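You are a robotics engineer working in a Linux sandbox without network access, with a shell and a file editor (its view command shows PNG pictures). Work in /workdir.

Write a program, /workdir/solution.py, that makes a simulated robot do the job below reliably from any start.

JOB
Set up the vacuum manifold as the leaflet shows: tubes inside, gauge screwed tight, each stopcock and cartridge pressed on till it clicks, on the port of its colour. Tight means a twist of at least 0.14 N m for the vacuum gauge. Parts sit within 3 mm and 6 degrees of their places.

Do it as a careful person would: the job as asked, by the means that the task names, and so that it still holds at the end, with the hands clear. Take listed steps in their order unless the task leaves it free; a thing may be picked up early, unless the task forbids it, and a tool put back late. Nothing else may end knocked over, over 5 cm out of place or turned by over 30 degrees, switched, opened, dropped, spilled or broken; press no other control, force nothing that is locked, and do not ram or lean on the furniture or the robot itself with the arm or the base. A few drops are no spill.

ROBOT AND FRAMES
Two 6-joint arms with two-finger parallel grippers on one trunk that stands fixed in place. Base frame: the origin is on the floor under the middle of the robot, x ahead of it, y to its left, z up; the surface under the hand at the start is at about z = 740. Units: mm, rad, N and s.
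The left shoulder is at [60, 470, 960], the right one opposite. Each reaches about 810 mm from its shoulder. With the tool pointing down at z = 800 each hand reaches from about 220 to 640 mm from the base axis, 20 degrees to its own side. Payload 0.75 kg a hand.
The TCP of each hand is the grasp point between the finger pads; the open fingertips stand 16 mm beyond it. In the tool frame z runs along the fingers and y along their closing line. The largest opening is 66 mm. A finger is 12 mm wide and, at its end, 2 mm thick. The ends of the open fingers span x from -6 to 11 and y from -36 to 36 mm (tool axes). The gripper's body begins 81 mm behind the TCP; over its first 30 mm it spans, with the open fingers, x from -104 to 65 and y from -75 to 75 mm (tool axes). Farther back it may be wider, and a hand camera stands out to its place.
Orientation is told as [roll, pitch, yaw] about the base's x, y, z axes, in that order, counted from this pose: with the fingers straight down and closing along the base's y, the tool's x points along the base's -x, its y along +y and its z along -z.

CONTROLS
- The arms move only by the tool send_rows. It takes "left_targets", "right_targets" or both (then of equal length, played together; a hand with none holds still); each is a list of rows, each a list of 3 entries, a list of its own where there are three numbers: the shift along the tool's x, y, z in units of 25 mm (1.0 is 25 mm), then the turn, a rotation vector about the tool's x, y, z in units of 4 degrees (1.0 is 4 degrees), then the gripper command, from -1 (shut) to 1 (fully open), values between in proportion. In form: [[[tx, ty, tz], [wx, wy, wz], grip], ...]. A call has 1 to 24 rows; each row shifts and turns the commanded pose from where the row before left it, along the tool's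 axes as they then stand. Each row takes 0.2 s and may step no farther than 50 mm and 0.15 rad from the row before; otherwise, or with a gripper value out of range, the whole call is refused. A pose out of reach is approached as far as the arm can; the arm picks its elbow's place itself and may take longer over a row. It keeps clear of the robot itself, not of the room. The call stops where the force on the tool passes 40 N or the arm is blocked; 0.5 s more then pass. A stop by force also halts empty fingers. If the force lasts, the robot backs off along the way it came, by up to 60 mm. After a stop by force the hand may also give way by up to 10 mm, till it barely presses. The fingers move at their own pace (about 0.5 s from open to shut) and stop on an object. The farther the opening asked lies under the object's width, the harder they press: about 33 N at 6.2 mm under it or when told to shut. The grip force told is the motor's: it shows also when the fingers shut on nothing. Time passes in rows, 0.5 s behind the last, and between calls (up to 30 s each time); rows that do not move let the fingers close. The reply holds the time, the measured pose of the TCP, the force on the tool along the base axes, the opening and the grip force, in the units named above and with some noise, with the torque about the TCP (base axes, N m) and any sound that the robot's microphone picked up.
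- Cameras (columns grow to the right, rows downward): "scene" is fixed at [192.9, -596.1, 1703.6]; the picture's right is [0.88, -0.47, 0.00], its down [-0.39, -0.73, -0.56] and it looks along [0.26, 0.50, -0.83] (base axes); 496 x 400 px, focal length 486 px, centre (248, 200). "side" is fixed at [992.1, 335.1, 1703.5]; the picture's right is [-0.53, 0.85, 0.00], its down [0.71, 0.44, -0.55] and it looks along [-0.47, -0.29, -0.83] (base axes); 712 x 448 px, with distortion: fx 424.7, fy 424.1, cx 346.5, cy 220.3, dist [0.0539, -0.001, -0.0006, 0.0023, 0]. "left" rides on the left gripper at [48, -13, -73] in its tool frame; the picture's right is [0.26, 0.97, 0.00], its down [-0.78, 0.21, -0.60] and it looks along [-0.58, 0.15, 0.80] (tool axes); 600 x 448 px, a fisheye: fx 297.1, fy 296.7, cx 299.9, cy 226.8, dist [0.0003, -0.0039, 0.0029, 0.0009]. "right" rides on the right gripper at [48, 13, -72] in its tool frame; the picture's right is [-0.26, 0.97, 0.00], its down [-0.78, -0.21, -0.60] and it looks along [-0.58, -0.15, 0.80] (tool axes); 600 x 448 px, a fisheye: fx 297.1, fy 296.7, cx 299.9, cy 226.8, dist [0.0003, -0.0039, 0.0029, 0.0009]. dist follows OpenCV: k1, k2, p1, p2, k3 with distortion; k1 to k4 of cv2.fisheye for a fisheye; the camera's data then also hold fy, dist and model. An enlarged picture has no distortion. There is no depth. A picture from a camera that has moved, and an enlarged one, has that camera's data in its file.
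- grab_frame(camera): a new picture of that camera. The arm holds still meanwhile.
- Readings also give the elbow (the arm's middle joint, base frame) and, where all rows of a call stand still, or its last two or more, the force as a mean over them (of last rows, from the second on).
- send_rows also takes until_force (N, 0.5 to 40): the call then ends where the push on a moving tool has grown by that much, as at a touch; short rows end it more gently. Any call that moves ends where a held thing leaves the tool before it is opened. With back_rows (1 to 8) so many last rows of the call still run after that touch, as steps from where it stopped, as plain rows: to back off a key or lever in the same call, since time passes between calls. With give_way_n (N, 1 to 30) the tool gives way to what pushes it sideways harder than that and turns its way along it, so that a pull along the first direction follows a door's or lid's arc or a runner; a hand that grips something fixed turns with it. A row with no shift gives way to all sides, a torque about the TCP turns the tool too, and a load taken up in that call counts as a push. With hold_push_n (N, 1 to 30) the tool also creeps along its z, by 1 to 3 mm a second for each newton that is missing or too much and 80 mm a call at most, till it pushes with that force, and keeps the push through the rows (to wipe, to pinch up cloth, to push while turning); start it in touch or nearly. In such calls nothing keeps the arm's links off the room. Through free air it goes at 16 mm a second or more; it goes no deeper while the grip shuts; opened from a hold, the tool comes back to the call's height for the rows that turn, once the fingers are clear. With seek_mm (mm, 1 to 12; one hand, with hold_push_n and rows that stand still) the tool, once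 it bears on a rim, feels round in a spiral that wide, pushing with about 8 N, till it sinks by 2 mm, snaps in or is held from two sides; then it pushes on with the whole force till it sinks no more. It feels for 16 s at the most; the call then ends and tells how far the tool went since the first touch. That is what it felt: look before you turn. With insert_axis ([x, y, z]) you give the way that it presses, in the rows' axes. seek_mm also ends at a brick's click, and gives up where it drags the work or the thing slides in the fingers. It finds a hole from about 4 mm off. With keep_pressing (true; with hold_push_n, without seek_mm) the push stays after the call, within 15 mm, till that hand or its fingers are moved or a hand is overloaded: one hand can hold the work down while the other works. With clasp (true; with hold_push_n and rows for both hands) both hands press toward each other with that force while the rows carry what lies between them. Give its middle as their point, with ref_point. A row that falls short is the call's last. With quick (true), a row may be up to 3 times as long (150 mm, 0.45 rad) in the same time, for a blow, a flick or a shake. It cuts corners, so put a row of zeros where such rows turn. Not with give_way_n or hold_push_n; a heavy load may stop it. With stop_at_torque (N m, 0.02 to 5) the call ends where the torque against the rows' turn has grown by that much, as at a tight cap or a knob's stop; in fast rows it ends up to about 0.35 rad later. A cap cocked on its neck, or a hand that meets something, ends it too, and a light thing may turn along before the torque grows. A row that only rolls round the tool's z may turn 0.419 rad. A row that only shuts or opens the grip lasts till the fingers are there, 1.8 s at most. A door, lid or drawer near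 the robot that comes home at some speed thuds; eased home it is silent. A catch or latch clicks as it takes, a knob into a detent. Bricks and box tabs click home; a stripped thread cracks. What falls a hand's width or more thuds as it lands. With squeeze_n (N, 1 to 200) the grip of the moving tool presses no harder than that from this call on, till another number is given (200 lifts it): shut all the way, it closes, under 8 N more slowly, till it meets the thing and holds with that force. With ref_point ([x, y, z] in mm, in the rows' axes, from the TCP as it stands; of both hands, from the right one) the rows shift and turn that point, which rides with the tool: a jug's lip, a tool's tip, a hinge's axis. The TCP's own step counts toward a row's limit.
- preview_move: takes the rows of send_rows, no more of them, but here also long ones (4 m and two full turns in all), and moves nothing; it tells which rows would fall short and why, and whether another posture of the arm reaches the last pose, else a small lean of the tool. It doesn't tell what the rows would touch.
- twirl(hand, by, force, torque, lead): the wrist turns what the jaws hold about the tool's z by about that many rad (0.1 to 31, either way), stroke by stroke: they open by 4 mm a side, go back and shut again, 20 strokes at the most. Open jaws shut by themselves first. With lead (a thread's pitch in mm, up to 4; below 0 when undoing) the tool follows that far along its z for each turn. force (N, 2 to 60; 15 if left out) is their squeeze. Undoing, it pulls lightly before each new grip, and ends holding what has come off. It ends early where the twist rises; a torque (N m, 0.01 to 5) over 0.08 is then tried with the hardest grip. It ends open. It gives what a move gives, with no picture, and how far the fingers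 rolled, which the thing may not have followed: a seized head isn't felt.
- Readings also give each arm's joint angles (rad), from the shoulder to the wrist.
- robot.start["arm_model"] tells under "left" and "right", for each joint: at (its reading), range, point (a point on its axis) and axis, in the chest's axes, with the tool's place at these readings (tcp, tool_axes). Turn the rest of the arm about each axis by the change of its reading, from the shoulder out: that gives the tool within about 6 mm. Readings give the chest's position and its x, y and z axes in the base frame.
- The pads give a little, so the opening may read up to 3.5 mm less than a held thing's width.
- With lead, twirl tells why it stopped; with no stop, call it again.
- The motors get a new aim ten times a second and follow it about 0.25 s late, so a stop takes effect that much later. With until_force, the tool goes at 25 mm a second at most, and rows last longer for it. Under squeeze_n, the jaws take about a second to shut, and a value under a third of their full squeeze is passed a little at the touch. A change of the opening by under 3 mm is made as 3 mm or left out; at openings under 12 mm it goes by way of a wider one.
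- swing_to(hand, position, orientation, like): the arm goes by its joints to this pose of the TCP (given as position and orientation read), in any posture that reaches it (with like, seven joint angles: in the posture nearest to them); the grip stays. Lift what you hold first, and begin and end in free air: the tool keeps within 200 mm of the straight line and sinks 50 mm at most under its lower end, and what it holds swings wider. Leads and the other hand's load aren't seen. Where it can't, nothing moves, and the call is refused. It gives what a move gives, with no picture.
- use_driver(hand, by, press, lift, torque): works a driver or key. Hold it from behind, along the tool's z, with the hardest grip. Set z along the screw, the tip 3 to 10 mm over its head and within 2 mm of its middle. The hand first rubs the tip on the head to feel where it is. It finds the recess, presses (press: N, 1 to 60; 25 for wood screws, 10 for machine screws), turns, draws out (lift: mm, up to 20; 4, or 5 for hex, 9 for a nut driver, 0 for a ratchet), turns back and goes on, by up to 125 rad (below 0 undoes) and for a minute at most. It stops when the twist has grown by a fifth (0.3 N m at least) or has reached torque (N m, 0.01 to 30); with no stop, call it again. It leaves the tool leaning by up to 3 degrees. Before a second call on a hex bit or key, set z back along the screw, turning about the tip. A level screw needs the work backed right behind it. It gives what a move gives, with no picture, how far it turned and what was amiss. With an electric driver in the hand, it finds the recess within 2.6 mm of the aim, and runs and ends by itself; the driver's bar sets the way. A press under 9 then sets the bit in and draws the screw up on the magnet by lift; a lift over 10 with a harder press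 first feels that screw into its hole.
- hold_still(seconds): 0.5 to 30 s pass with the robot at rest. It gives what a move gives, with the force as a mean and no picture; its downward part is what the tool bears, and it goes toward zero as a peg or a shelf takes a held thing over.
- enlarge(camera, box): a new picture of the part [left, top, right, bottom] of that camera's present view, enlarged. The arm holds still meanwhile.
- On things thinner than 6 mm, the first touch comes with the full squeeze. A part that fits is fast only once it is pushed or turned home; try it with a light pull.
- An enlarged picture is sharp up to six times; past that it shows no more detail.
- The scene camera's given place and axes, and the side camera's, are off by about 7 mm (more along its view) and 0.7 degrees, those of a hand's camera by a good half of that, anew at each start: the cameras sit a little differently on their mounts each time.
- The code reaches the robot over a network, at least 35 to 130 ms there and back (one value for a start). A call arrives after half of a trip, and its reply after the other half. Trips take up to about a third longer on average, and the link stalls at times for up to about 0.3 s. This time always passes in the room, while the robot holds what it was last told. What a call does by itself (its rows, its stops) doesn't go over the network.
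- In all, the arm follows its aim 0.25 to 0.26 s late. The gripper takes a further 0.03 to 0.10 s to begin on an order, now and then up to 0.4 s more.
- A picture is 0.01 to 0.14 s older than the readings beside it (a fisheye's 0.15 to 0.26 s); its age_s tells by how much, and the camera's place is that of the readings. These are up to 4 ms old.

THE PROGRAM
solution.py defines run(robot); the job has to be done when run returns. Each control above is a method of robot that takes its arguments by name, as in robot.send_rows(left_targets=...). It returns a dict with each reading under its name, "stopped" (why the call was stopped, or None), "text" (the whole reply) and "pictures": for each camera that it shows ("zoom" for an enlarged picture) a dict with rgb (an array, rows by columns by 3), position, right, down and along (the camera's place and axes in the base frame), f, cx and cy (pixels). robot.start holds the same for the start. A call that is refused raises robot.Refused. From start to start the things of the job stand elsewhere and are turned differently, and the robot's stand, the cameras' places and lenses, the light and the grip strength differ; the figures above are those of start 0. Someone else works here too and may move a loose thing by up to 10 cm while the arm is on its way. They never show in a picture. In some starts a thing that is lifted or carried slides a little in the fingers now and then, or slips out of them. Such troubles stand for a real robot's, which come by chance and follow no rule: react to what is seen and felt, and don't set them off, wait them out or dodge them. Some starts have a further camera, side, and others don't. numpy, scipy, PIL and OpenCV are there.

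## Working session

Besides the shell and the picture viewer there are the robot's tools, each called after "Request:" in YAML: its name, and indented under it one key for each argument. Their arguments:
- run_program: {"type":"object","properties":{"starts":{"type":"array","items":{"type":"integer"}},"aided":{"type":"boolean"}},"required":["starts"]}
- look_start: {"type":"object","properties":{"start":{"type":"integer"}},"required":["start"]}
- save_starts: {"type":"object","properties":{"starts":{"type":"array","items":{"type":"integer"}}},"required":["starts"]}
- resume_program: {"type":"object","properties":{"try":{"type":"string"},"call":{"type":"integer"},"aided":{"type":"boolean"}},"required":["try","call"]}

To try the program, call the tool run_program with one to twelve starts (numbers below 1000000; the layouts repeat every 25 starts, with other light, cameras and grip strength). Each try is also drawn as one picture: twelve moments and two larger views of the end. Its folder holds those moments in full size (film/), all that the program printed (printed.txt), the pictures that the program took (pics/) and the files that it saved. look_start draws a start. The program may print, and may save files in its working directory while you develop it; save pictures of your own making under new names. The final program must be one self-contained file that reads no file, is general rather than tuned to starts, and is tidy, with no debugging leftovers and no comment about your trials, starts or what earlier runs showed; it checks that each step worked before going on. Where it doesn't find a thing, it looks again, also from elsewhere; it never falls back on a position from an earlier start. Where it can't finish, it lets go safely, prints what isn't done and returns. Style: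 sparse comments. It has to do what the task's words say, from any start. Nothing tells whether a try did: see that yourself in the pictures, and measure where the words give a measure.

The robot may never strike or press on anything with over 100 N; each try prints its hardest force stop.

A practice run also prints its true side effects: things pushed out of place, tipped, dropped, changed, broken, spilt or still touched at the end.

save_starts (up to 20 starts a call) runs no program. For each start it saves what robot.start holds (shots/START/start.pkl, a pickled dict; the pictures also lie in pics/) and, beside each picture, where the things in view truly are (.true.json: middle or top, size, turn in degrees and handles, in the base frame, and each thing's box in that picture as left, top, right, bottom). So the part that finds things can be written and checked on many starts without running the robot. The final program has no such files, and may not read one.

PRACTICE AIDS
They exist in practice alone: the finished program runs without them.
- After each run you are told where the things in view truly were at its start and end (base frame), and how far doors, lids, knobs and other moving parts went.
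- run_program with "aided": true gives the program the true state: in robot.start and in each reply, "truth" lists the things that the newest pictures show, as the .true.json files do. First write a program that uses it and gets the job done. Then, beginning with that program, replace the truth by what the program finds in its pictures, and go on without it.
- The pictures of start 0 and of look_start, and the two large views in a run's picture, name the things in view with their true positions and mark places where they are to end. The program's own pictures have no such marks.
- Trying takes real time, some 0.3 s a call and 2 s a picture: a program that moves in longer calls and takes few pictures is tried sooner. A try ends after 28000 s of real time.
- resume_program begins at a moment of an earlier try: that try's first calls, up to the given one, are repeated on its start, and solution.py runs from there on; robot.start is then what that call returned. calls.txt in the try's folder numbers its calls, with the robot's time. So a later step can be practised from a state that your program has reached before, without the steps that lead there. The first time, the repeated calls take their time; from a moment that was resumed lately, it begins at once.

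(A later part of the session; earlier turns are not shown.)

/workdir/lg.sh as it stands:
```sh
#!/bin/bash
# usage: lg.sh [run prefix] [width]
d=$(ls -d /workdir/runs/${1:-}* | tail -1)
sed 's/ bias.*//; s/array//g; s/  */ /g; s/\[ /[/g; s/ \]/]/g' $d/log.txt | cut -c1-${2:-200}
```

```bash
cd /workdir && ./lg.sh 057_start136 190 | sed -n 112,190p
```

```text
[92] slide left [321.8 3.5 947.4] miss [-0.2 0.1 -0.5] 0.1 deg gap 17.1 str 572 q5 1.60
[94] inspect tube carrier False sc 0.60 sh 0.38 n 129 pinch [-0.4 1.5 3.3] tip d [-4.5 -0.6 -8.4] rot [1. -3. 1.2] lean 3.5 gap 17.1 0.4s
[94] dip_in True [0.7 1.8 -11.2 -0.1 -0.3 0.6]
[95] lower to 10 push 0 got [6.2 9.7 41.9] [1.6 -2.4 -0.1] F [1.9 1.2 22.9] gap 17.3
[96] lower to -3 push 1.5 got [9.2 10.8 39.2] [2.1 -3.2 -0.2] F [-2.3 8.9 31.7] gap 17.1
[97] lower to 117.0 push 0 got [-2.2 1.6 114.9] [0.2 0.3 -0.1] F [-3.1 5.6 -6.6] gap 17.1
[98] travel right [179.2 -128.5 1040.1] miss [-0.1 -0.1 1.] 0.2 deg gap 65.8 str 358 q5 0.89
[99] travel left [324.7 8. 951.7] miss [-0.6 0.6 0.1] 0.3 deg gap 17.1 str 558 q5 1.49
[100] inspect tube carrier False sc 0.49 sh 0.39 n 109 pinch [0.2 0.2 11.8] tip d [-0.3 -1.8 0.1] rot [0.9 0. 0.] lean 0.8 gap 17.1 0.4s
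[101] measure right tank (([307.4, 8.7, 739.9]), -89.9, 'lean 0.3') sc 0.80 sh 0.41 n 204 d [-0.4 -0.7 -0.5] [-0.4 -0. 0.3] 0.7s
[101] watch held sc 0.41 n 209 (([-0.8, -0.4, 123. , 0.2, 0.2, -0.1]), 'vs tank', ([0., 0., 0., 0., 0., 0.]))
[102] slide left [324.8 8.1 945.7] miss [-0.2 0.4 -2.1] 0.3 deg gap 17.1 str 556 q5 1.46
[103] measure right tank (([307.3, 8.8, 740.6]), -90.2, 'lean 0.1') sc 0.83 sh 0.41 n 206 d [-0.5 -0.7 0.3] [0. -0. -0.1] 0.7s
[103] watch held sc 0.42 n 223 (([-0.6, 0. , 114.9, 0.1, 0.1, -0.3]), 'vs tank', ([0., 0., 0., 0., 0., 0.]))
[104] slide left [325.6 4.2 947.4] miss [-1.5 1.2 0.8] 0.1 deg gap 17.1 str 573 q5 1.60
[105] slide left [325.6 4.2 947.4] miss [-1.3 0.8 0.9] 0.3 deg gap 17.1 str 573 q5 1.61
[106] slide left [325.6 4.2 947.4] miss [0.9 -1.3 0.6] 0.1 deg gap 17.1 str 573 q5 1.62
[107] slide left [325.6 4.2 947.4] miss [-0.1 -0.8 0.8] 0.3 deg gap 17.1 str 573 q5 1.61
[108] slide left [325.6 4.2 947.4] miss [-0.5 -0.2 1.1] 0.2 deg gap 17.1 str 573 q5 1.61
[110] inspect tube carrier True sc 0.78 sh 0.39 n 167 pinch [2.3 0.2 5.9] tip d [-30.1 -0.4 -11.2] rot [0. -24.3 -0.8] lean 24.3 gap 17.1 0.4s
[110] dip_in False [29.8 -0.3 -2.8 -0.3 -24.2 -0.2]
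[112] lower to 117.0 push 0 got [-14.7 -9.1 121.6] [0.3 -0.9 0.3] F [-3.9 9.8 -0.7] gap 17.1
[113] travel right [179.2 -128.5 1040.1] miss [0.4 -0.9 -2.4] 0.4 deg gap 65.8 str 358 q5 0.89
[113] RETRY Failed('the left hand cannot reach [325. 4. 945.]')
[113] checkpoint retry113
[114] slide left [315.7 20.1 951.8] miss [-0. 1.1 -8.4] 1.1 deg gap 17.1 str 606 q5 2.16
[115] slide right [179.7 -129.6 1037.5] miss [-0.1 0.2 0.1] 0.1 deg gap 65.8 str 357 q5 0.88
[119] TRUTH [('manifold tank', [304.0, 7.0, 793.0], 0, -90.0), ('tube carrier', [294.0, 25.0, 907.0], 0, -90.0)]
[120] travel right [179.2 -128.5 1040.1] miss [0.1 -1.6 -2.9] 0.5 deg gap 65.8 str 358 q5 0.89
[120] RETRY Failed('the left hand cannot reach [325. 4. 945.]')
[120] checkpoint retry120
[121] slide left [312.1 28.4 961.8] miss [-1. 2.2 1.1] 0.1 deg gap 17.1 str 603 q5 2.12
[122] slide right [179.2 -129.8 1038.] miss [0.6 -0. 0.4] 0.3 deg gap 65.8 str 357 q5 0.89
[126] TRUTH [('manifold tank', [304.0, 7.0, 793.0], 0, -90.0), ('tube carrier', [290.0, 34.0, 928.0], 0, -90.0)]
[127] travel right [179.2 -128.5 1040.1] miss [-0.1 -0.3 -0.5] 0.2 deg gap 65.8 str 358 q5 0.89
[127] RETRY Failed('the left hand cannot reach [325. 4. 945.]')
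[127] checkpoint retry127
[128] slide left [310.9 30.7 963.2] miss [-0.7 0.7 -6.] 0.6 deg gap 17.1 str 601 q5 2.10
[129] slide right [179.1 -128.5 1040.2] miss [0.1 0.3 0.3] 0.1 deg gap 65.8 str 358 q5 0.89
[133] TRUTH [('manifold tank', [304.0, 7.0, 793.0], 0, -90.0), ('tube carrier', [288.0, 35.0, 923.0], 1, -90.0)]
[134] travel right [179.2 -128.5 1040.1] miss [0.2 -0.1 0.2] 0.1 deg gap 65.8 str 358 q5 0.89
[134] RETRY Failed('the left hand cannot reach [325. 4. 945.]')
[134] checkpoint retry134
[135] slide left [310.1 31.3 957.9] miss [0.2 0.4 -2.5] 0.2 deg gap 17.1 str 600 q5 2.10
[136] slide right [179.5 -128.4 1040.4] miss [-0.3 -0.4 -0.4] 0.2 deg gap 65.8 str 358 q5 0.89
[140] TRUTH [('manifold tank', [304.0, 7.0, 793.0], 0, -90.0), ('tube carrier', [288.0, 36.0, 921.0], 1, -90.0)]
[141] travel right [179.2 -128.5 1040.1] miss [-0. -0.5 -0.] 0.2 deg gap 65.8 str 358 q5 0.89
[141] Traceback (most recent call last):
 File "/workdir/dev.py", line 118, in steps
 log('=====',n); p=n.split(':'); job.attempt(getattr(job,p[0]),*map(int,p[1:])); checkpoint(job,n.replace(':',''))
 ~~~~~~~~~~~^^^^^^^^^^^^^^^^^^^^^^^^^^^^^^^^^^^
 File "/workdir/core.py", line 1957, in attempt
 return step(*arguments)
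 File "/workdir/core.py", line 1712, in put_carrier
 self.put_in_tank(self.room.carrier, TANK_FLOOR, 4.5, KNOB, 18, 32, 70, 1.5)
 ~~~~~~~~~~~~~~~~^^^^^^^^^^^^^^^^^^^^^^^^^^^^^^^^^^^^^^^^^^^^^^^^^^^^^^^^^^^
 File "/workdir/core.py", line 1706, in put_in_tank
 self.set_in(thing, seat, dip, opening - 2, rise)
 ~~~~~~~~~~~^^^^^^^^^^^^^^^^^^^^^^^^^^^^^^^^^^^^^
 File "/workdir/core.py", line 1678, in set_in
 goal = self.hover(thing) @ shift(z=seat)
 ~~~~~~~~~~^^^^^^^
 File "/workdir/core.py", line 1650, in hover
 self.travel(arm, shift(z=RIM + 18) @ before @ inv(arm.held.pose))
 ~~~~~~~~~~~^^^^^^^^^^^^^^^^^^^^^^^^^^^^^^^^^^^^^^^^^^^^^^^^^^^^^^
 File "/workdir/dev.py", line 32, in g
 t=time.process_time(); r=f(s,*a,**k); after(s,r,time.process_time()-t,*a,**k); return r
 ~^^^^^^^^^^
 File "/workdir/core.py", line 968, in travel
 raise Failed(f'the {arm.side} hand cannot reach {goal[:3, 3].round()}')
core.Failed: the left hand cannot reach [325. 4. 945.]

[141] RETRY Failed('the left hand cannot reach [325. 4. 945.]')
[141] checkpoint retry141
[142] slide left [310.2 31.6 955.9] miss [-0.3 0.8 -3.9] 0.4 deg gap 17.1 str 600 q5 2.09
[143] slide right [179.2 -128.9 1040.3] miss [0.6 -0.2 0.2] 0.3 deg gap 65.8 str 359 q5 0.89
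[147] TRUTH [('manifold tank', [304.0, 7.0, 793.0], 0, -90.0), ('tube carrier', [288.0, 37.0, 917.0], 1, -90.0)]
[149] travel left [469.1 372.6 860.8] miss [2.4 -0.2 1.9] 0.3 deg gap 17.1 str 410 q5 0.96
[150] inspect tube carrier True sc 0.90 sh 0.51 n 234 pinch [2.4 0.2 5.7] tip d [-0.2 0.6 -0.2] rot [-0.3 -0.2 -0.2] lean 0.7 gap 17.1 0.3s
```

```bash
cd /workdir && cat src/f_skills.py src/g_handling.py
```

```text
# ---------------------------------------------------------------- moving and looking

LOOKS = [(0, 0, 260), (-40, 0, 340), (60, 0, 340), (0, 90, 320), (0, -90, 320), (-40, 50, 240), (-40, -50, 240)]
SWEEP = np.array(list(itertools.product((280, 430, 580), range(-600, 601, 150))))


class Skills:
    """Moves and looks of both hands."""

    def __init__(self, robot):
        self.robot = robot
        self.left, self.right = self.arms = [Arm(robot, 'left'), Arm(robot, 'right')]
        self.room = Room(self.arms)

    def call(self, control, **arguments):
        try:
            reply = getattr(self.robot, control)(**arguments)
        except self.robot.Refused as refusal:
            raise Failed(f'{control} was refused: {refusal}') from None
        for arm in self.arms:
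            arm.take(reply)
        if self.right.held and ('snap' in reply['text'] or 'click' in reply['text']):
            self.right.held.fast = True
        return reply

    def send(self, rows, **options):
        """Plays the rows of one hand or of both together."""
        count = max(map(len, rows.values()))
        rows = {arm: mine + arm.still(count - len(mine)) for arm, mine in rows.items()}
        for first in range(0, count, 24):
            try:
                reply = self.call('send_rows', **{arm.side + '_targets': mine[first:first + 24]
                                                  for arm, mine in rows.items()}, **options)
                for arm in filter(lambda arm: arm.held, self.arms):
                    leaving = arm in rows and 'left the tool' in (reply['stopped'] or '')
                    if leaving or arm.gap >= 4:
                        arm.held.last = arm.place() @ arm.held.pose
                    if leaving or arm.gap < 4:
                        arm.held.lost = True
                        raise Lost(f'the {arm.held.name} has slipped out of the fingers')
                if reply['stopped']:
                    raise Stopped(reply['stopped'])
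            except Failed:
                for arm in rows:
                    arm.aim = arm.felt_aim()
                raise

    def follow(self, arm, path, push=0.0, free=True):
        self.send({arm: arm.rows_along(path, push) + arm.still(1)})
        if free:
            arm.learn()

    def slide(self, arm, goal, step=8.0, push=0.0, free=True):
        self.follow(arm, arm.line([arm.place(), goal], step), push, free)

    def settle(self, arm, goal, point=(0, 0, PINCH), tolerance=0.8, tries=6):
        """Corrects the pose till a point that rides with the tool is at its goal."""
        for _ in range(tries):
            here = arm.place()
            miss = apply(goal, point) - apply(here, point)
            if np.hypot(*miss[:2]) < tolerance and abs(miss[2]) < 2.5 and apart(here, goal)[1] < 0.015:
                return
            self.slide(arm, goal)

    def jaws(self, *openings, squeeze_n=200):
        """Sets the opening of each (arm, mm) with the joints' friction unloaded."""
        rows = {}
        for arm, opening in openings:
            rows[arm] = arm.rows_to(arm.lead(arm.q, 0.0))
            arm.grip, arm.push = opening, 0.0
            rows[arm] += arm.still(5 if squeeze_n == 200 else 8)
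        self.send(rows, squeeze_n=squeeze_n)

    def travel(self, arm, goal, opening=None):
        """Goes to a pose by way of a height at which the hand and its load clear everything."""
        if arm.stretch(goal) > 600:
            raise Failed(f'the {arm.side} hand cannot reach {goal[:3, 3].round()}')
        clearance, points = self.room.obstacles(), arm.outline(max(arm.gap, opening or 0))
        start = arm.place()
        enough = min(15, clearance(apply(start, points)) - 1, clearance(apply(goal, points)) - 1)
        best = -np.inf, None
        for rise in (0, 20, 45, 80, 130):
            top = max(start[2, 3], goal[2, 3]) + rise
            over, above = (self.raised(arm, T, top if rise else T[2, 3]) for T in (start, goal))
            a, b = arm.solve(over), arm.solve(above)
            count = int(max(apart(over, above)[0] / 22, np.abs(b - a).max() / 0.08)) + 2
            shares = np.linspace(0, 1, count + 1)[1:]
            path = [a + (b - a) * s for s in (shares + (1 - np.cos(np.pi * shares)) / 2) / 2]
            if rise:
                path = arm.line([start, over], 15) + path + arm.line([above, goal], 12)
            least = clearance(np.vstack([apply(arm.place(q), points) for q in path]))
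            best = max(best, (least, path), key=lambda option: option[0])
            if least >= enough:
                break
        if best[0] < min(enough, 3):
            raise Failed(f'the {arm.side} hand has no clear way to {goal[:3, 3].round()}')
        if opening is not None:
            arm.grip = opening
        self.follow(arm, best[1])

    @staticmethod
    def raised(arm, T, height):
        """The pose T at this height, drawn in toward the shoulder as far as needed to reach it."""
        high = shift(z=height - T[2, 3]) @ T
        inward = unit((arm.shoulder - apply(high, arm.wrist)) * [1, 1, 0])
        for _ in range(40):
            if arm.stretch(high) <= max(590, arm.stretch(T)) + 0.01:
                break
            high = shift(*4 * inward) @ high
        return high

    @staticmethod
    def home(arm):
        return tool(0, 0, arm.shoulder * [1, 0.9, 1] + [270, 0, 30])

    def park(self, arm):
        self.travel(arm, self.home(arm))

    def picture(self, arm, points=None):
        """A view of the hand's camera, enlarged round some points (in the camera's frame) if any are given."""
        if points is None:
            picture = self.robot.grab_frame(camera=arm.side)['pictures'][arm.side]
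        else:
            size = arm.fisheye.size
            pixels = arm.fisheye.project(points).clip(0, size)
            low, high = pixels.min(0), pixels.max(0)
            side = np.clip((high - low).max() + 30, 120, size[1])
            corner = np.clip((low + high - side) / 2, 0, size - side)
            box = [int(corner[0]), int(corner[1]), int(corner[0] + side), int(corner[1] + side)]
            picture = self.robot.enlarge(camera=arm.side, box=box)['pictures']['zoom']
        view = View(picture, arm.place() @ arm.lens)
        view.blockers.append((hand_solids(arm.gap), inv(arm.lens), 0.8))
        return view

    def calibrate_lens(self, arm):
        """Finds where the camera sits on the hand from the outline of the open fingers."""
        shape, X = finger_edges(arm.gap), inv(arm.lens)
        view = self.picture(arm, apply(X, shape.points))
        view.blockers = []
        guesses = [X @ shift(*step) for step in itertools.product(np.arange(-9, 10, 2.0), repeat=3)]
        fits = [Fit(view, shape, guess, (8, 0.005), floor=8) for guess in best_guesses(view, shape, X, guesses, 4)]
        fit = max(fits, key=lambda fit: fit.score)
        if fit.score > 0.8:
            arm.flange = arm.flange @ arm.lens @ fit.X
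            arm.lens = inv(fit.X)
        return fit.score > 0.8

    def look_pose(self, arm, point, distance, tilts=(0, 12, 24, 36)):
        """A pose from which the point is seen past the fingertips."""
        sight = arm.lens[:3, 3] + distance * unit(np.array([-0.33, -0.006 * arm.lens[1, 3], 0.94]))
        headings = (0, 20, -20, 45, -45, 80, -80) if tilts[0] == 0 else arm.bearing(point) + np.array([-15, 0, 15])
        poses = [tool(heading, tilt, point) @ shift(*-sight) for tilt in tilts for heading in headings]
        return next((T for T in poses if arm.ease(T) > 0.4), max(poses, key=arm.ease))

    def add_blockers(self, arm, view, target):
        blockers = [(thing.shape(), inv(view.camera) @ thing.pose, 1.0)
                    for thing in self.room.standing() if thing is not target]
        if arm.held:
            blockers.append((arm.held.cover, inv(arm.lens) @ arm.held.pose, 1.0))
        view.blockers = view.blockers[:1] + blockers

    @staticmethod
    def paints(view, X, rack):
        """Colours of the parts in a rack, by their keys."""
        eye, colours = inv(X)[:3, 3], {}
        for key, (kind, position) in rack.parts.items():
            if kind is not GAUGE:
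                z, radius, _ = kind.bands[0]
                toward = np.degrees(np.arctan2(eye[1] - position[1], eye[0] - position[0]))
                points = np.array([apply(shift(*position) @ spin(toward + a), [radius, 0, z + dz])
                                   for a in (-45, -20, 0, 20, 45) for dz in (-1.5, 0, 1.5)])
                points = points[~rack.shape(key).hides(points, eye, 0.3)]
                colours[key] = view.colour(apply(X, points)) if len(points) > 4 else None
        return colours

    def colours(self, view, thing, X):
        """The colours in sight of the lid's ports or of the parts in a rack."""
        colours = {} if thing is self.room.carrier else self.paints(view, X, thing)
        if thing is self.room.lid and not thing.parts:
            rings = [Shape().ring(PORT_TOP, 6.5, x, y).points for x, y in PORTS]
            colours = {i: view.colour(apply(X, ring)) for i, ring in enumerate(rings)}
        return {key: colour for key, colour in colours.items() if colour is not None}

    @staticmethod
    def plausible(view, thing, fit, least):
        T = view.camera @ fit.X
        return fit.score > least and fit.count >= 60 and lean_of(T) < 8 and abs(T[2, 3] - thing.height) < 22

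    def hunt(self, arm, view, thing, centre, radius, yaws):
        """Searches a view for the thing near a point; gives the fit, or None."""
        self.add_blockers(arm, view, thing)
        shape = thing.shape()
        fits = [Fit(view, shape, inv(view.camera) @ T, (15, 0.06))
                for T in search(view, shape, thing.height, centre, radius, yaws)]
        for fit in sorted(fits, key=lambda fit: -fit.score * fit.share ** 0.5):
            if fit.share > 0.55 and self.plausible(view, thing, fit, 0.6):
                fit = best_slot(view, shape, fit, thing.pitch)
                vivid = [saturation(colour) > 0.3 for colour in self.colours(view, thing, fit.X).values()]
                painted = not vivid or (np.mean(vivid) >= 0.5) == (thing is not self.room.tubes)
                if fit.score > 0.68 and painted and self.room.vacant(thing, view.camera @ fit.X):
                    return fit
        return None

    def survey(self, arm, things, points):
        """Looks at one point after the other till all the things are found."""
        for point, least in zip(points, np.linspace(0.8, 0.7, len(points))):
            missing = [thing for thing in things if thing.spot is None]
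            if not missing:
                return
            self.travel(arm, self.look_pose(arm, [*point, TABLE], 340))
            view = self.picture(arm)
            for thing in missing:
                yaws = np.arange(-90 - thing.turns / 2, -90 + thing.turns / 2, 3.0)
                fit = self.hunt(arm, view, thing, point, 160, yaws)
                if fit:
                    thing.put(view.camera @ fit.X)
                    self.room.record(arm, thing, fit)
                    view.camera = arm.place() @ arm.lens
            for thing in missing:
                if thing.spot is not None and self.look_at(arm, thing, *LOOKS[0], least) is None:
                    self.room.forget(thing)

    def measure(self, arm, thing, view=None, blockers=(), pitch=0, least=0.66):
        """The thing's pose as the hand sees it from where it is, or None if it is not near its place."""
        if thing.fallen:
            return self.close_up(arm, thing, thing.pose, 0.25, nearly(thing.pose, (-0.1, 0, 0.1)))
        shape = thing.shape()
        if view is None:
            view = self.picture(arm, apply(inv(arm.place() @ arm.lens) @ thing.pose, shape.points))
        self.add_blockers(arm, view, thing)
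        view.blockers += blockers
        moves = [range(-15, 16, 3), range(-15, 16, 3), [0], [0], [0], (-0.05, 0, 0.05)]
        fit = best_slot(view, shape, refit(view, shape, inv(view.camera) @ thing.pose, (5, 0.025), moves), pitch)
        if not self.plausible(view, thing, fit, least):
            return None
        self.room.record(arm, thing, fit)
        seen = arm.place() @ arm.lens @ fit.X
        far, angle = apart(seen, thing.pose)
        if far > 4 or angle > 0.03:
            self.room.sightings.pop()
            self.room.put(thing, seen)
            self.room.record(arm, thing, fit)
        for key, colour in self.colours(view, thing, fit.X).items():
            thing.hues[key] = thing.hues.get(key, 0) + saturation(colour) ** 2 * np.exp(1j * hue(colour))
        return arm.place() @ arm.lens @ fit.X

    def fit_fallen(self, view, thing, groups, plane):
        """Fits of a fallen thing near the likeliest poses of each group, the best first."""
        fits = [Fit(view, thing.body, inv(view.camera) @ T, (9, 0.17), frame=thing.middle)
                for poses in groups for T in scan(view, thing.body, poses, plane)]
        fits = [fit for fit in fits if self.room.possible(thing, view.camera[:3, 3], view.camera @ fit.X)]
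        merits = [(fit.score - 0.45) * fit.total * thing.credit(view, fit.X) * (fit.share > 0.25) for fit in fits]
        return [fits[i] for i in np.argsort(merits)[::-1] if merits[i] > 0]

    def close_up(self, arm, thing, T, least, *turns):
        """Tries a fallen thing in each set of turns at several depths near the pose T; gives its pose, or None."""
        middle = (T @ thing.middle)[:3, 3]
        view = self.picture(arm, apply(inv(arm.place() @ arm.lens), 2 * apply(T, thing.body.points) - middle))
        self.add_blockers(arm, view, thing)
        places = [middle + share * (middle - view.camera[:3, 3]) for share in np.linspace(-0.09, 0.09, 7)]
        groups = [[shift(*place) @ R @ inv(thing.middle) for R in some] for place in places for some in turns]
        fits = self.fit_fallen(view, thing, groups, view.camera)
        if not fits or fits[0].score < 0.65 or fits[0].count < 40 or fits[0].share < least:
            return None
        thing.put(view.camera @ fits[0].X)
        return thing.pose

    def find_fallen(self, arm, thing):
        """Searches round the place of the fall, and looks closely at the likeliest finds; gives the thing's pose."""
        tiles = np.array(list(itertools.product(range(-150, 151, 50), repeat=2)))
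        fall = (thing.pose @ thing.middle)[:2, 3]
        for centre in [fall, *SWEEP[np.argsort(np.linalg.norm(SWEEP - fall, axis=1))]]:
            look = self.look_pose(arm, [*centre, TABLE + 50], 270)
            if arm.ease(look) < 0:
                continue
            self.travel(arm, look, OPEN)
            view, places = self.picture(arm), []
            groups = [self.room.lying(thing, place) for place in centre + tiles]
            for fit in self.fit_fallen(view, thing, groups, np.eye(4)):
                T = view.camera @ fit.X
                place = (T @ thing.middle)[:2, 3]
                if len(places) < 3 and all(np.linalg.norm(place - other) > 25 for other in places):
                    places.append(place)
                    turns = thing.rests(), nearly(T, np.linspace(-0.3, 0.3, 5))
                    if self.close_up(arm, thing, T, 0.6, *turns) is not None:
                        return thing.pose
        raise Failed(f'the {thing.name} is not found after its fall')

    def look_at(self, arm, thing, dx, dy, distance, least=0.66):
        """Looks at the whole thing from above and searches for it if it has been moved; gives its pose, or None."""
        centre, middle = thing.spot[:2], thing.height + 0.6 * thing.body.points[:, 2].max()
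        self.travel(arm, self.look_pose(arm, [centre[0] + dx, centre[1] + dy, middle], distance),
                    None if arm.held else OPEN)
        seen = self.measure(arm, thing, pitch=thing.pitch, least=least)
        if seen is not None:
            return seen
        view = self.picture(arm)
        fit = self.hunt(arm, view, thing, centre, 150, thing.spot[3] + np.arange(-60, 61, 3.0))
        if not fit:
            return None
        before = thing.pose
        self.room.put(thing, view.camera @ fit.X)
        seen = self.measure(arm, thing, least=least)
        if seen is None:
            self.room.put(thing, before)
        return seen

    def locate(self, arm, thing, enough=lambda: True):
        """Looks at the thing from one side after the other till it is seen well enough."""
        if thing.fallen:
            return self.find_fallen(arm, thing)
        for look in LOOKS:
            seen = self.look_at(arm, thing, *look)
            if seen is not None and enough():
                return seen
        raise Failed(f'the {thing.name} is not seen well')


# ---------------------------------------------------------------- handling

HEADINGS = np.arange(-180, 180, 10.0)
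ASIDE = [(0, 0), (0, 0), (0, 1), (0, -1), (1, 0), (-1, 0)]  # offsets of the aim from try to try


def pinch(heading, tilt, point):
    """The tool's pose that pinches this point."""
    return tool(heading, tilt, point) @ shift(z=-PINCH)


class Handling(Skills):
    """Taking things, checking how they sit in the fingers, and setting them into others."""

    @staticmethod
    def merits(arm, poses, opening, rise, clearance):
        """How well the hand gets to each pose of the tool and up from it."""
        points, merits = hand_points(opening, arm.lens[:3, 3]), []
        for T in poses:
            merit = min(arm.ease(T), arm.ease(shift(z=rise) @ T), 1.0)
            if merit > -0.3:
                merit = min(merit, (clearance(apply(T, points)) - 2) / 6)
            merits.append(merit - abs(wrap(yaw_of(T) + 180 - arm.bearing(T[:3, 3]))) / 600)
        return np.array(merits)

    def reach_for(self, arm, thing, local, opening, rise):
        """Brings the open fingers round a point of the thing; gives the thing's pose, or None if it has been moved."""
        before = thing.pose
        self.travel(arm, shift(z=rise) @ before @ local, OPEN)
        seen = self.measure(arm, thing)
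        if seen is None or apart(before, thing.pose)[0] > 7:
            self.locate(arm, thing)
            seen = None
        if apart(before, thing.pose)[0] > 10 or apart(before, thing.pose)[1] > 0.08:
            return None
        if seen is None:
            seen = thing.pose
            self.travel(arm, shift(z=rise) @ seen @ local, OPEN)
        arm.grip = opening
        self.slide(arm, shift(z=rise - 4) @ seen @ local, step=3)
        self.slide(arm, seen @ local, step=6)
        closer = self.measure(arm, thing)
        seen = seen if closer is None or apart(closer @ local, seen @ local)[0] > 5 else closer
        self.settle(arm, seen @ local, tolerance=1.0, tries=4)
        return seen

    def close_on(self, arm, thing, stand, point, width, corners):
        """Shuts the fingers on a thing at the pose stand, and tells whether they hold it."""
        self.jaws((arm, 0.0))
        if not width - 5 < arm.gap < width + 4:
            self.jaws((arm, width + 12))
            return False
        held = inv(arm.place()) @ stand
        arm.held = Held(thing, stand, shift(y=-apply(held, point)[1]) @ held, point, corners)
        return True

    def rise(self, arm, height, step=8.0):
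        here = arm.place()
        self.slide(arm, self.raised(arm, here, here[2, 3] + height), step, free=False)

    def back_off(self, arm):
        """Rises till the hand and what it holds are clear of everything."""
        clearance, points, here = self.room.obstacles(), arm.outline(), arm.place()
        heights = range(0, 161, 20)
        self.rise(arm, next((h for h in heights if clearance(apply(shift(z=h) @ here, points)) > 15), heights[-1]))

    def sink(self, arm):
        """Goes straight down till the hand or what it holds meets something."""
        clearance, points, here = self.room.obstacles(), arm.outline(), arm.place()
        self.rise(arm, next(h for h in itertools.count(0, -2) if clearance(apply(shift(z=h) @ here, points)) < 1), 5)

    def inspect(self, arm, view=None):
        """Measures how the held thing sits in the fingers; tells whether it was seen there."""
        held = arm.held
        if view is None:
            view = self.picture(arm, apply(inv(arm.lens) @ held.pose, held.corners))
        view.blockers = view.blockers[:1]
        across = unit(held.pose[1, :3] * [1, 1, 0])
        frame = pose(np.c_[np.cross(across, UP), across, UP], held.point)
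        moves = [range(-8, 9, 2), [0], range(-16, 11, 2), [0], np.arange(-0.3, 0.31, 0.04), [0]]
        fit = refit(view, held.shape, inv(arm.lens) @ held.pose, (3, 0.6, 3, 0.015, 0.06, 0.015), moves, frame)
        slid = apart(arm.lens @ fit.X @ frame, held.pose @ frame)[0] > 6
        if fit.score < (0.7 if slid else 0.55) or fit.count < 20:
            return False
        turn = lever_turn(view, fit.X) if held.shape is STOPCOCK.shape else None
        held.pose = arm.lens @ fit.X @ spin(turn or 0.0)
        return True

    def present(self, arm, thing, seat, heights):
        """Brings the held thing over its seat in the other, lower after each look; gives the seat's pose."""
        steady = False
        for leeway in (7, 12, 20):
            goal = thing.pose @ seat
            for i, height in enumerate(heights):
                over = shift(z=height) @ goal @ inv(arm.held.pose)
                if i:
                    self.slide(arm, over, step=5)
                else:
                    self.travel(arm, over)
                self.inspect(arm)
                seen = self.measure(arm, thing)
                if not i and (not steady if seen is None else apart(seen @ seat, goal)[0] > leeway):
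                    break
                goal = goal if seen is None else seen @ seat
            else:
                return goal
            steady = apart(self.locate(arm, thing) @ seat, goal)[0] < 4
        raise Failed(f'the {thing.name} is not seen past the {arm.held.name}')

    def align(self, arm, goal, height, tolerance=1.0):
        self.settle(arm, shift(z=height) @ goal @ inv(arm.held.pose), arm.held.pose[:3, 3], tolerance)

    def height_over(self, arm, goal):
        return (inv(goal) @ arm.place() @ arm.held.pose)[2, 3]

    def lower(self, arm, goal, height, push=0.0, step=4.0):
        """Moves the held thing straight to a height over the goal; gives the height that it got to."""
        path = arm.line([arm.place(), shift(z=height) @ goal @ inv(arm.held.pose)], step)
        self.follow(arm, path + path[-1:], np.r_[np.linspace(arm.push, push, len(path)), push], free=False)
        return self.height_over(arm, goal)

    def insert(self, arm, thing, seat, depth):
        """Leads the held part into a hole of this depth; gives the seat's pose and the part's height over it."""
        goal = self.present(arm, thing, seat, [depth + 25, depth + 5])
        self.align(arm, goal, depth + 2, 1.1)
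        self.lower(arm, goal, depth - 4, step=2)
        return goal, self.lower(arm, goal, 0, push=2.5, step=2)

    def let_go(self, arm, opening, rise):
        """Opens the fingers and draws them up and back from what they held."""
        arm.load, arm.held = 0.0, None
        self.jaws((arm, arm.grip))
        here = arm.place()
        self.jaws((arm, opening))
        back = here @ shift(z=-rise / 2)
        self.follow(arm, arm.line([here, back, self.raised(arm, back, here[2, 3] + rise)], 6), free=False)

    def set_down(self, arm, goal):
        thing = arm.held.thing
        self.travel(arm, shift(z=40) @ goal @ inv(arm.held.pose))
        self.inspect(arm)
        self.align(arm, goal, 32)
        with suppress(Stopped):
            self.lower(arm, goal, -1, push=1.5)
        thing.drop(goal)
        self.let_go(arm, min(arm.gap + 16, OPEN), 60)

    @staticmethod
    def landings(part, grip, tilt):
        """Poses of a part on the table near its place, as the tool sets it down at this tilt."""
        spots = sorted(itertools.product(range(300, 561, 40), range(-460, -139, 40)),
                       key=lambda spot: np.linalg.norm(spot - part.spot[:2]))
        for spot, heading in itertools.product(spots, range(-180, 180, 30)):
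            T = pinch(heading, tilt, (*spot, TABLE)) @ inv(grip)
            yield shift(z=TABLE - apply(T, part.kind.corners)[:, 2].min()) @ T

    def righting(self, part, slot, opening):
        """A grip on a fallen part, the pose to set it down in, and whether that is its slot or a step toward it."""
        arm, kind, clearance = self.right, part.kind, self.room.obstacles(skip=[part])
        lying = shift(z=max(TABLE + 4 - apply(part.pose, part.body.points)[:, 2].min(), 0)) @ part.pose

        def merits(poses):
            return self.merits(arm, poses, opening, 45, clearance)

        options = []
        for tilt in range(-175, 181, 5):
            grips = np.array([pinch(heading, tilt, kind.point) for heading in HEADINGS])
            slopes = (lying @ grips)[:, 2]
            usable = (slopes[:, 2] < -0.62) & (slopes[:, 0] < 0.72) & (np.abs(slopes[:, 1]) < 0.15)
            options += sorted(zip(merits(lying @ grips[usable]), HEADINGS[usable], itertools.repeat(tilt)))[-1:]
        for lean, (merit, heading, tilt) in itertools.product((0, 90, 180), sorted(options, reverse=True)):
            grip, rest = pinch(heading, tilt, kind.point), tilt - np.sign(tilt) * lean
            if merit < 0.1 or not -45 <= rest <= 50:
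                continue
            if lean == 0:
                goals = slot @ np.array([spin(yaw) for yaw in ([0] if kind is STOPCOCK else HEADINGS)])
                there = merits(goals @ grip)
                if there.max() > 0.1:
                    return grip, goals[there.argmax()], True
                continue
            later = np.array([pinch(heading + yaw, way * (lean - 45), kind.point)
                              for yaw in (0, 180) for way in (1, -1)])
            for goal in self.landings(part, grip, rest):
                if (merits([goal @ grip])[0] > 0.3 and clearance(apply(goal, kind.corners), table=False) > 30
                        and merits(goal @ later).max() > 0.5):
                    return grip, goal, False
        raise Failed(f'the fallen {kind.name} is out of reach')

    def stands_in(self, rack, key):
        """Looks whether a part stands in its slot."""
        arm, (kind, position) = self.right, rack.slots[key]
        slot = self.locate(arm, rack) @ shift(*position)
        X = inv(arm.place() @ arm.lens) @ slot
        view = self.picture(arm, apply(X, kind.corners))
        self.add_blockers(arm, view, self.room.part)
        fit = refit(view, kind.shape, X, (1.5, 0.04), [[0]] * 3 + [np.linspace(-0.12, 0.12, 9)] * 2 + [[0]])
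        return fit.score > 0.65 and fit.count > 25

    def stand_up(self, rack, key):
        """Finds a fallen part and stands it in its rack again, by way of the table if it must be turned over."""
        arm, part, (kind, position) = self.right, self.room.part, rack.slots[key]
        opening = 2 * kind.radius + 16
        for _ in range(8):
            if self.stands_in(rack, key):
                break
            self.locate(arm, part)
            grip, goal, upright = self.righting(part, rack.pose @ shift(*position), opening)
            seen = self.reach_for(arm, part, grip, opening, 40)
            if seen is None or not self.close_on(arm, part, seen, kind.point, 2 * kind.radius, kind.corners):
                self.back_off(arm)
                continue
            part.carried = True
            self.rise(arm, 35)
            self.inspect(arm)
            if not upright:
                self.set_down(arm, goal)
            elif self.slot_in(rack, inv(rack.pose) @ goal, opening):
                break
        else:
            raise Failed(f'the fallen {kind.name} cannot be stood up')
        rack.parts[key], self.room.part = (kind, position), None

    def slot_in(self, rack, seat, opening):
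        arm, depth = self.right, rack.body.points[:, 2].max() - seat[2, 3]
        for aside in ASIDE:
            if self.insert(arm, rack, seat @ shift(*aside), depth)[1] < 4:
                self.let_go(arm, opening, 50)
                return True
            self.rise(arm, depth + 15)
        self.set_down(arm, arm.held.origin)
        return False
```

```bash
cd /workdir && cat src/d_arm.py; cp core.py solution.py; md5sum solution.py tmp/final_056.py
```

```text
# ---------------------------------------------------------------- arms

JOINTS = [0, 1, 3, 4, 5, 6]
AXES = np.eye(3)[[2, 1, 1, 0, 1, 0]]  # with the arm stretched out along x
STIFFNESS = np.array([90, 122, 230, 43, 80, 20.0])  # N m / rad
FRICTION = np.array([3.2, 1.1, 6.2, 2.3, 4.2, 2.6]) / 1000  # rad
SHOULDER_FRICTION = 39.5e-6  # rad more for each mm of reach
SAG = 6.0  # N at the wrist that the motors leave to the joints' springs
OPEN = 66.0
PINCH = 12.0  # the fingers bear on a thing this far beyond the TCP


class Stopped(Failed):
    """The robot cut a move short."""


class Lost(Failed):
    """A thing has left the fingers."""


class Arm:
    """Kinematics, calibration and command of one arm; q holds the joint angles of the pose that is read."""

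    def __init__(self, robot, side):
        self.robot, self.side = robot, side
        start = robot.start
        model = start['arm_model'][side]
        points = np.vstack([np.array(model['point'])[[1, 3, 5]], model['tcp']]) + start['chest position']
        self.shoulder, self.links = points[0], np.linalg.norm(np.diff(points, axis=0), axis=1)
        self.pivots = self.shoulder + np.outer(np.r_[0, np.cumsum(self.links)][[0, 0, 1, 2, 2, 2]], [1, 0, 0])
        self.rest = tool(0, 90, self.shoulder + [self.links.sum(), 0, 0])
        self.wrist = np.array([0, 0, -self.links[2]])
        zero = self.angles(pose(np.array(model['tool_axes']).T, points[3])) - np.array(model['at'])[JOINTS]
        self.limits = np.array(model['range'])[JOINTS] + (zero * AXES[:, 1])[:, None]
        self.offsets, self.flange, self.bias = np.zeros(6), np.eye(4), np.zeros(6)
        self.grip, self.load, self.push, self.held, self.sense = OPEN, 0.0, 0.0, None, np.zeros(6)
        self.take(start)
        self.aim = self.felt_aim()
        picture = start['pictures'][side]
        axes = Rotation.from_matrix(np.c_[picture['right'], picture['down'], picture['along']]).as_matrix()
        self.lens = inv(self.reading) @ pose(axes, picture['position'])
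        self.fisheye = View(picture)

    def chain(self, q):
        T, axes, pivots = np.eye(4), [], []
        for axis, pivot, angle in zip(AXES, self.pivots, q):
            axes.append(T[:3, :3] @ axis)
            pivots.append(apply(T, pivot))
            R = rot(axis * angle)
            T = T @ pose(R, pivot - R @ pivot)
        return T @ self.rest, np.array(axes), np.array(pivots)

    def angles(self, T):
        """Joint angles of the ideal arm at the pose T, elbow up; the arm stretches out where T is too far."""
        reach = apply(T, self.wrist) - self.shoulder
        a, b, d = *self.links[:2], np.linalg.norm(reach)
        rise = np.arcsin(reach[2] / d)
        bend = np.arccos(np.clip([(a * a + d * d - b * b) / (2 * a * d), (b * b + d * d - a * a) / (2 * b * d)], -1, 1))
        waist = np.arctan2(reach[1], reach[0])
        shoulder, pitch = -rise - bend[0], -rise + bend[1]
        R = rot([0, -pitch, 0]) @ rot([0, 0, -waist]) @ T[:3, :3] @ self.rest[:3, :3].T
        return np.array([waist, shoulder, pitch - shoulder, np.arctan2(R[1, 0], -R[2, 0]),
                         np.arccos(np.clip(R[0, 0], -1, 1)), np.arctan2(R[0, 1], R[0, 2])])

    def place(self, q=None):
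        """Where the tool truly is at the readings q."""
        return self.chain((self.q if q is None else q) + self.offsets)[0] @ self.flange

    def solve(self, T):
        return self.angles(T @ inv(self.flange)) - self.offsets

    def stretch(self, T):
        return np.linalg.norm(apply(T @ inv(self.flange), self.wrist) - self.shoulder)

    def ease(self, T):
        """Positive where T is reached clear of full stretch, of the joints' ends and of the wrist's singularity."""
        q = self.solve(T)
        room = np.minimum(q - self.limits[:, 0], self.limits[:, 1] - q).min() - 0.1
        return min((595 - self.stretch(T)) / 30, (q[4] - 0.25) / 0.3, room / 0.2, (1.7 - abs(q[3])) / 0.5)

    def bearing(self, point):
        return np.degrees(np.arctan2(point[1] - self.shoulder[1], point[0] - self.shoulder[0]))

    def take(self, reply):
        self.reply = reply
        turn = Rotation.from_euler('xyz', reply[self.side + '_orientation']).as_matrix()
        self.reading = pose(turn @ DOWN, reply[self.side + '_position'])
        self.q = self.angles(self.reading)
        self.gap = reply[self.side + '_finger_gap']

    def give(self, q, force, point=None):
        """How far the joints' springs give under a force at a point (the wrist, if none is named)."""
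        _, axes, pivots = self.chain(q)
        levers = (pivots[4] if point is None else point) - pivots
        return np.cross(axes, levers) @ force / 1000 / STIFFNESS

    def felt_aim(self):
        """The commanded pose, worked out from the motors' load."""
        force = self.reply.get(self.side + '_mean force') or self.reply[self.side + '_contact_force']
        torque = self.chain(self.q)[1] @ self.reply[self.side + '_wrist_torque'] / STIFFNESS
        return self.chain(self.q + self.give(self.q, SAG * UP - force) - torque)[0]

    def lead(self, q, sense, push=0.0):
        """The command that holds the joints at q while they slide in this sense and the fingers push downward."""
        pinch, wrist = apply(self.chain(q)[0], [(0, 0, PINCH), self.wrist])
        friction = FRICTION + np.eye(6)[1] * SHOULDER_FRICTION * np.hypot(*(wrist - self.shoulder)[:2])
        return q + self.give(q, SAG * UP) + self.give(q, (self.load - push) * UP, pinch) + friction * sense + self.bias

    def rows_to(self, command):
        goal, start = self.chain(command)[0], self.aim
        far, angle = apart(start, goal)
        count = int(max(far / 45, angle / 0.14)) + 1
        rows = []
        for i in range(count):
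            T = between(start, goal, (i + 1) / count)
            step = untwist(inv(self.aim) @ T)
            rows.append([list(step[:3] / 25), list(np.degrees(step[3:]) / 4), 2 * self.grip / OPEN - 1])
            self.aim = T
        return rows

    def still(self, count):
        return [[[0, 0, 0], [0, 0, 0], 2 * self.grip / OPEN - 1]] * count

    def rows_along(self, path, push=0.0):
        """Rows that lead the joints through the path, with their friction taken up beforehand."""
        steps = np.diff([self.q, *path], axis=0)
        senses = np.clip(steps * min(len(path), 4) / 0.002, -1, 1)
        rows = self.rows_to(self.lead(self.q, 0.7 * senses[0], self.push))
        for q, sense, force in zip(path, senses, np.broadcast_to(push, len(path))):
            rows += self.rows_to(self.lead(q, sense, force))
            self.push = force
        self.sense = np.where(np.abs(path[-1] - self.q) > 0.008, np.trunc(senses[-1]), 0)
        return rows

    def learn(self):
        """Corrects the command's drift, and the model of the joints' lag, by where a free move came to rest."""
        if not self.load:
            self.aim = between(self.aim, self.felt_aim(), 0.25)
        miss = self.angles(self.aim) - self.lead(self.q, self.sense)
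        self.bias += 0.25 * np.clip(miss, -0.012, 0.012) * np.abs(self.sense)

    def line(self, poses, step):
        """Joint angles along straight lines of the tool from pose to pose."""
        path = []
        for start, goal in zip(poses, poses[1:]):
            far, angle = apart(start, goal)
            count = int(max(far, angle * 250) / step) + 1
            path += [self.solve(between(start, goal, (i + 1) / count)) for i in range(count)]
        return path

    def outline(self, gap=None):
        """Points on the hand and on what it holds, in the tool's frame."""
        points = hand_points(self.gap if gap is None else gap, self.lens[:3, 3])
        if self.held:
            points = np.vstack([points, apply(self.held.pose, self.held.corners)])
        return points


1a9c0ff1402373ffe1a869c756f9be2a  solution.py
1a9c0ff1402373ffe1a869c756f9be2a  tmp/final_056.py
```

```bash
cd /workdir && ls runs/057_start136/ runs/057_start136/pics | head -80; grep -n "TRUTH" runs/057_start136/log.txt | head; sed -n 78,112p runs/057_start136/calls.txt | cut -c1-200
```

```text
runs/057_start136/:
calls.txt
ck_draw_tank.pkl
ck_prepare.pkl
ck_retry113.pkl
ck_retry120.pkl
ck_retry127.pkl
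ck_retry134.pkl
ck_retry141.pkl
drift.txt
film
film.png
learn.txt
log.txt
ov
pics
printed.txt
solution.py
truth.txt

runs/057_start136/pics:
000_left.json
000_left.png
000_right.json
000_right.png
000_scene.json
000_scene.png
000_side.json
000_side.png
006_zoom.json
006_zoom.png
008_left.json
008_left.png
011_zoom.json
011_zoom.png
013_left.json
013_left.png
016_zoom.json
016_zoom.png
018_left.json
018_left.png
021_zoom.json
021_zoom.png
023_zoom.json
023_zoom.png
027_zoom.json
027_zoom.png
029_right.json
029_right.png
032_zoom.json
032_zoom.png
034_zoom.json
034_zoom.png
037_right.json
037_right.png
039_zoom.json
039_zoom.png
042_zoom.json
042_zoom.png
047_zoom.json
047_zoom.png
051_zoom.json
051_zoom.png
056_zoom.json
056_zoom.png
059_zoom.json
059_zoom.png
075_zoom.json
075_zoom.png
079_zoom.json
079_zoom.png
083_zoom.json
083_zoom.png
087_zoom.json
087_zoom.png
092_zoom.json
092_zoom.png
093_zoom.json
093_zoom.png
098_zoom.json
139:[119] TRUTH [('manifold tank', [304.0, 7.0, 793.0], 0, -90.0), ('tube carrier', [294.0, 25.0, 907.0], 0, -90.0)]
145:[126] TRUTH [('manifold tank', [304.0, 7.0, 793.0], 0, -90.0), ('tube carrier', [290.0, 34.0, 928.0], 0, -90.0)]
151:[133] TRUTH [('manifold tank', [304.0, 7.0, 793.0], 0, -90.0), ('tube carrier', [288.0, 35.0, 923.0], 1, -90.0)]
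157:[140] TRUTH [('manifold tank', [304.0, 7.0, 793.0], 0, -90.0), ('tube carrier', [288.0, 36.0, 921.0], 1, -90.0)]
188:[147] TRUTH [('manifold tank', [304.0, 7.0, 793.0], 0, -90.0), ('tube carrier', [288.0, 37.0, 917.0], 1, -90.0)]
78 164.4 s enlarge
79 167.1 s send_rows
80 168.3 s send_rows
81 173.5 s send_rows
82 173.5 s enlarge
83 176.3 s send_rows
84 177.7 s send_rows
85 179.0 s send_rows
86 179.1 s enlarge
87 179.5 s enlarge
88 181.4 s send_rows
89 182.6 s send_rows
90 182.6 s enlarge
91 185.4 s send_rows
92 186.6 s send_rows
93 191.7 s send_rows
94 191.8 s enlarge
95 195.9 s send_rows
96 200.9 s send_rows
97 206.3 s send_rows
98 207.7 s send_rows
99 209.1 s send_rows
100 209.1 s enlarge
101 209.6 s enlarge
102 212.0 s send_rows
103 212.0 s enlarge
104 215.2 s send_rows
105 216.4 s send_rows
106 217.5 s send_rows
107 218.7 s send_rows
108 219.9 s send_rows
109 225.2 s send_rows
110 225.3 s enlarge
111 231.2 s send_rows
112 232.9 s send_rows
```

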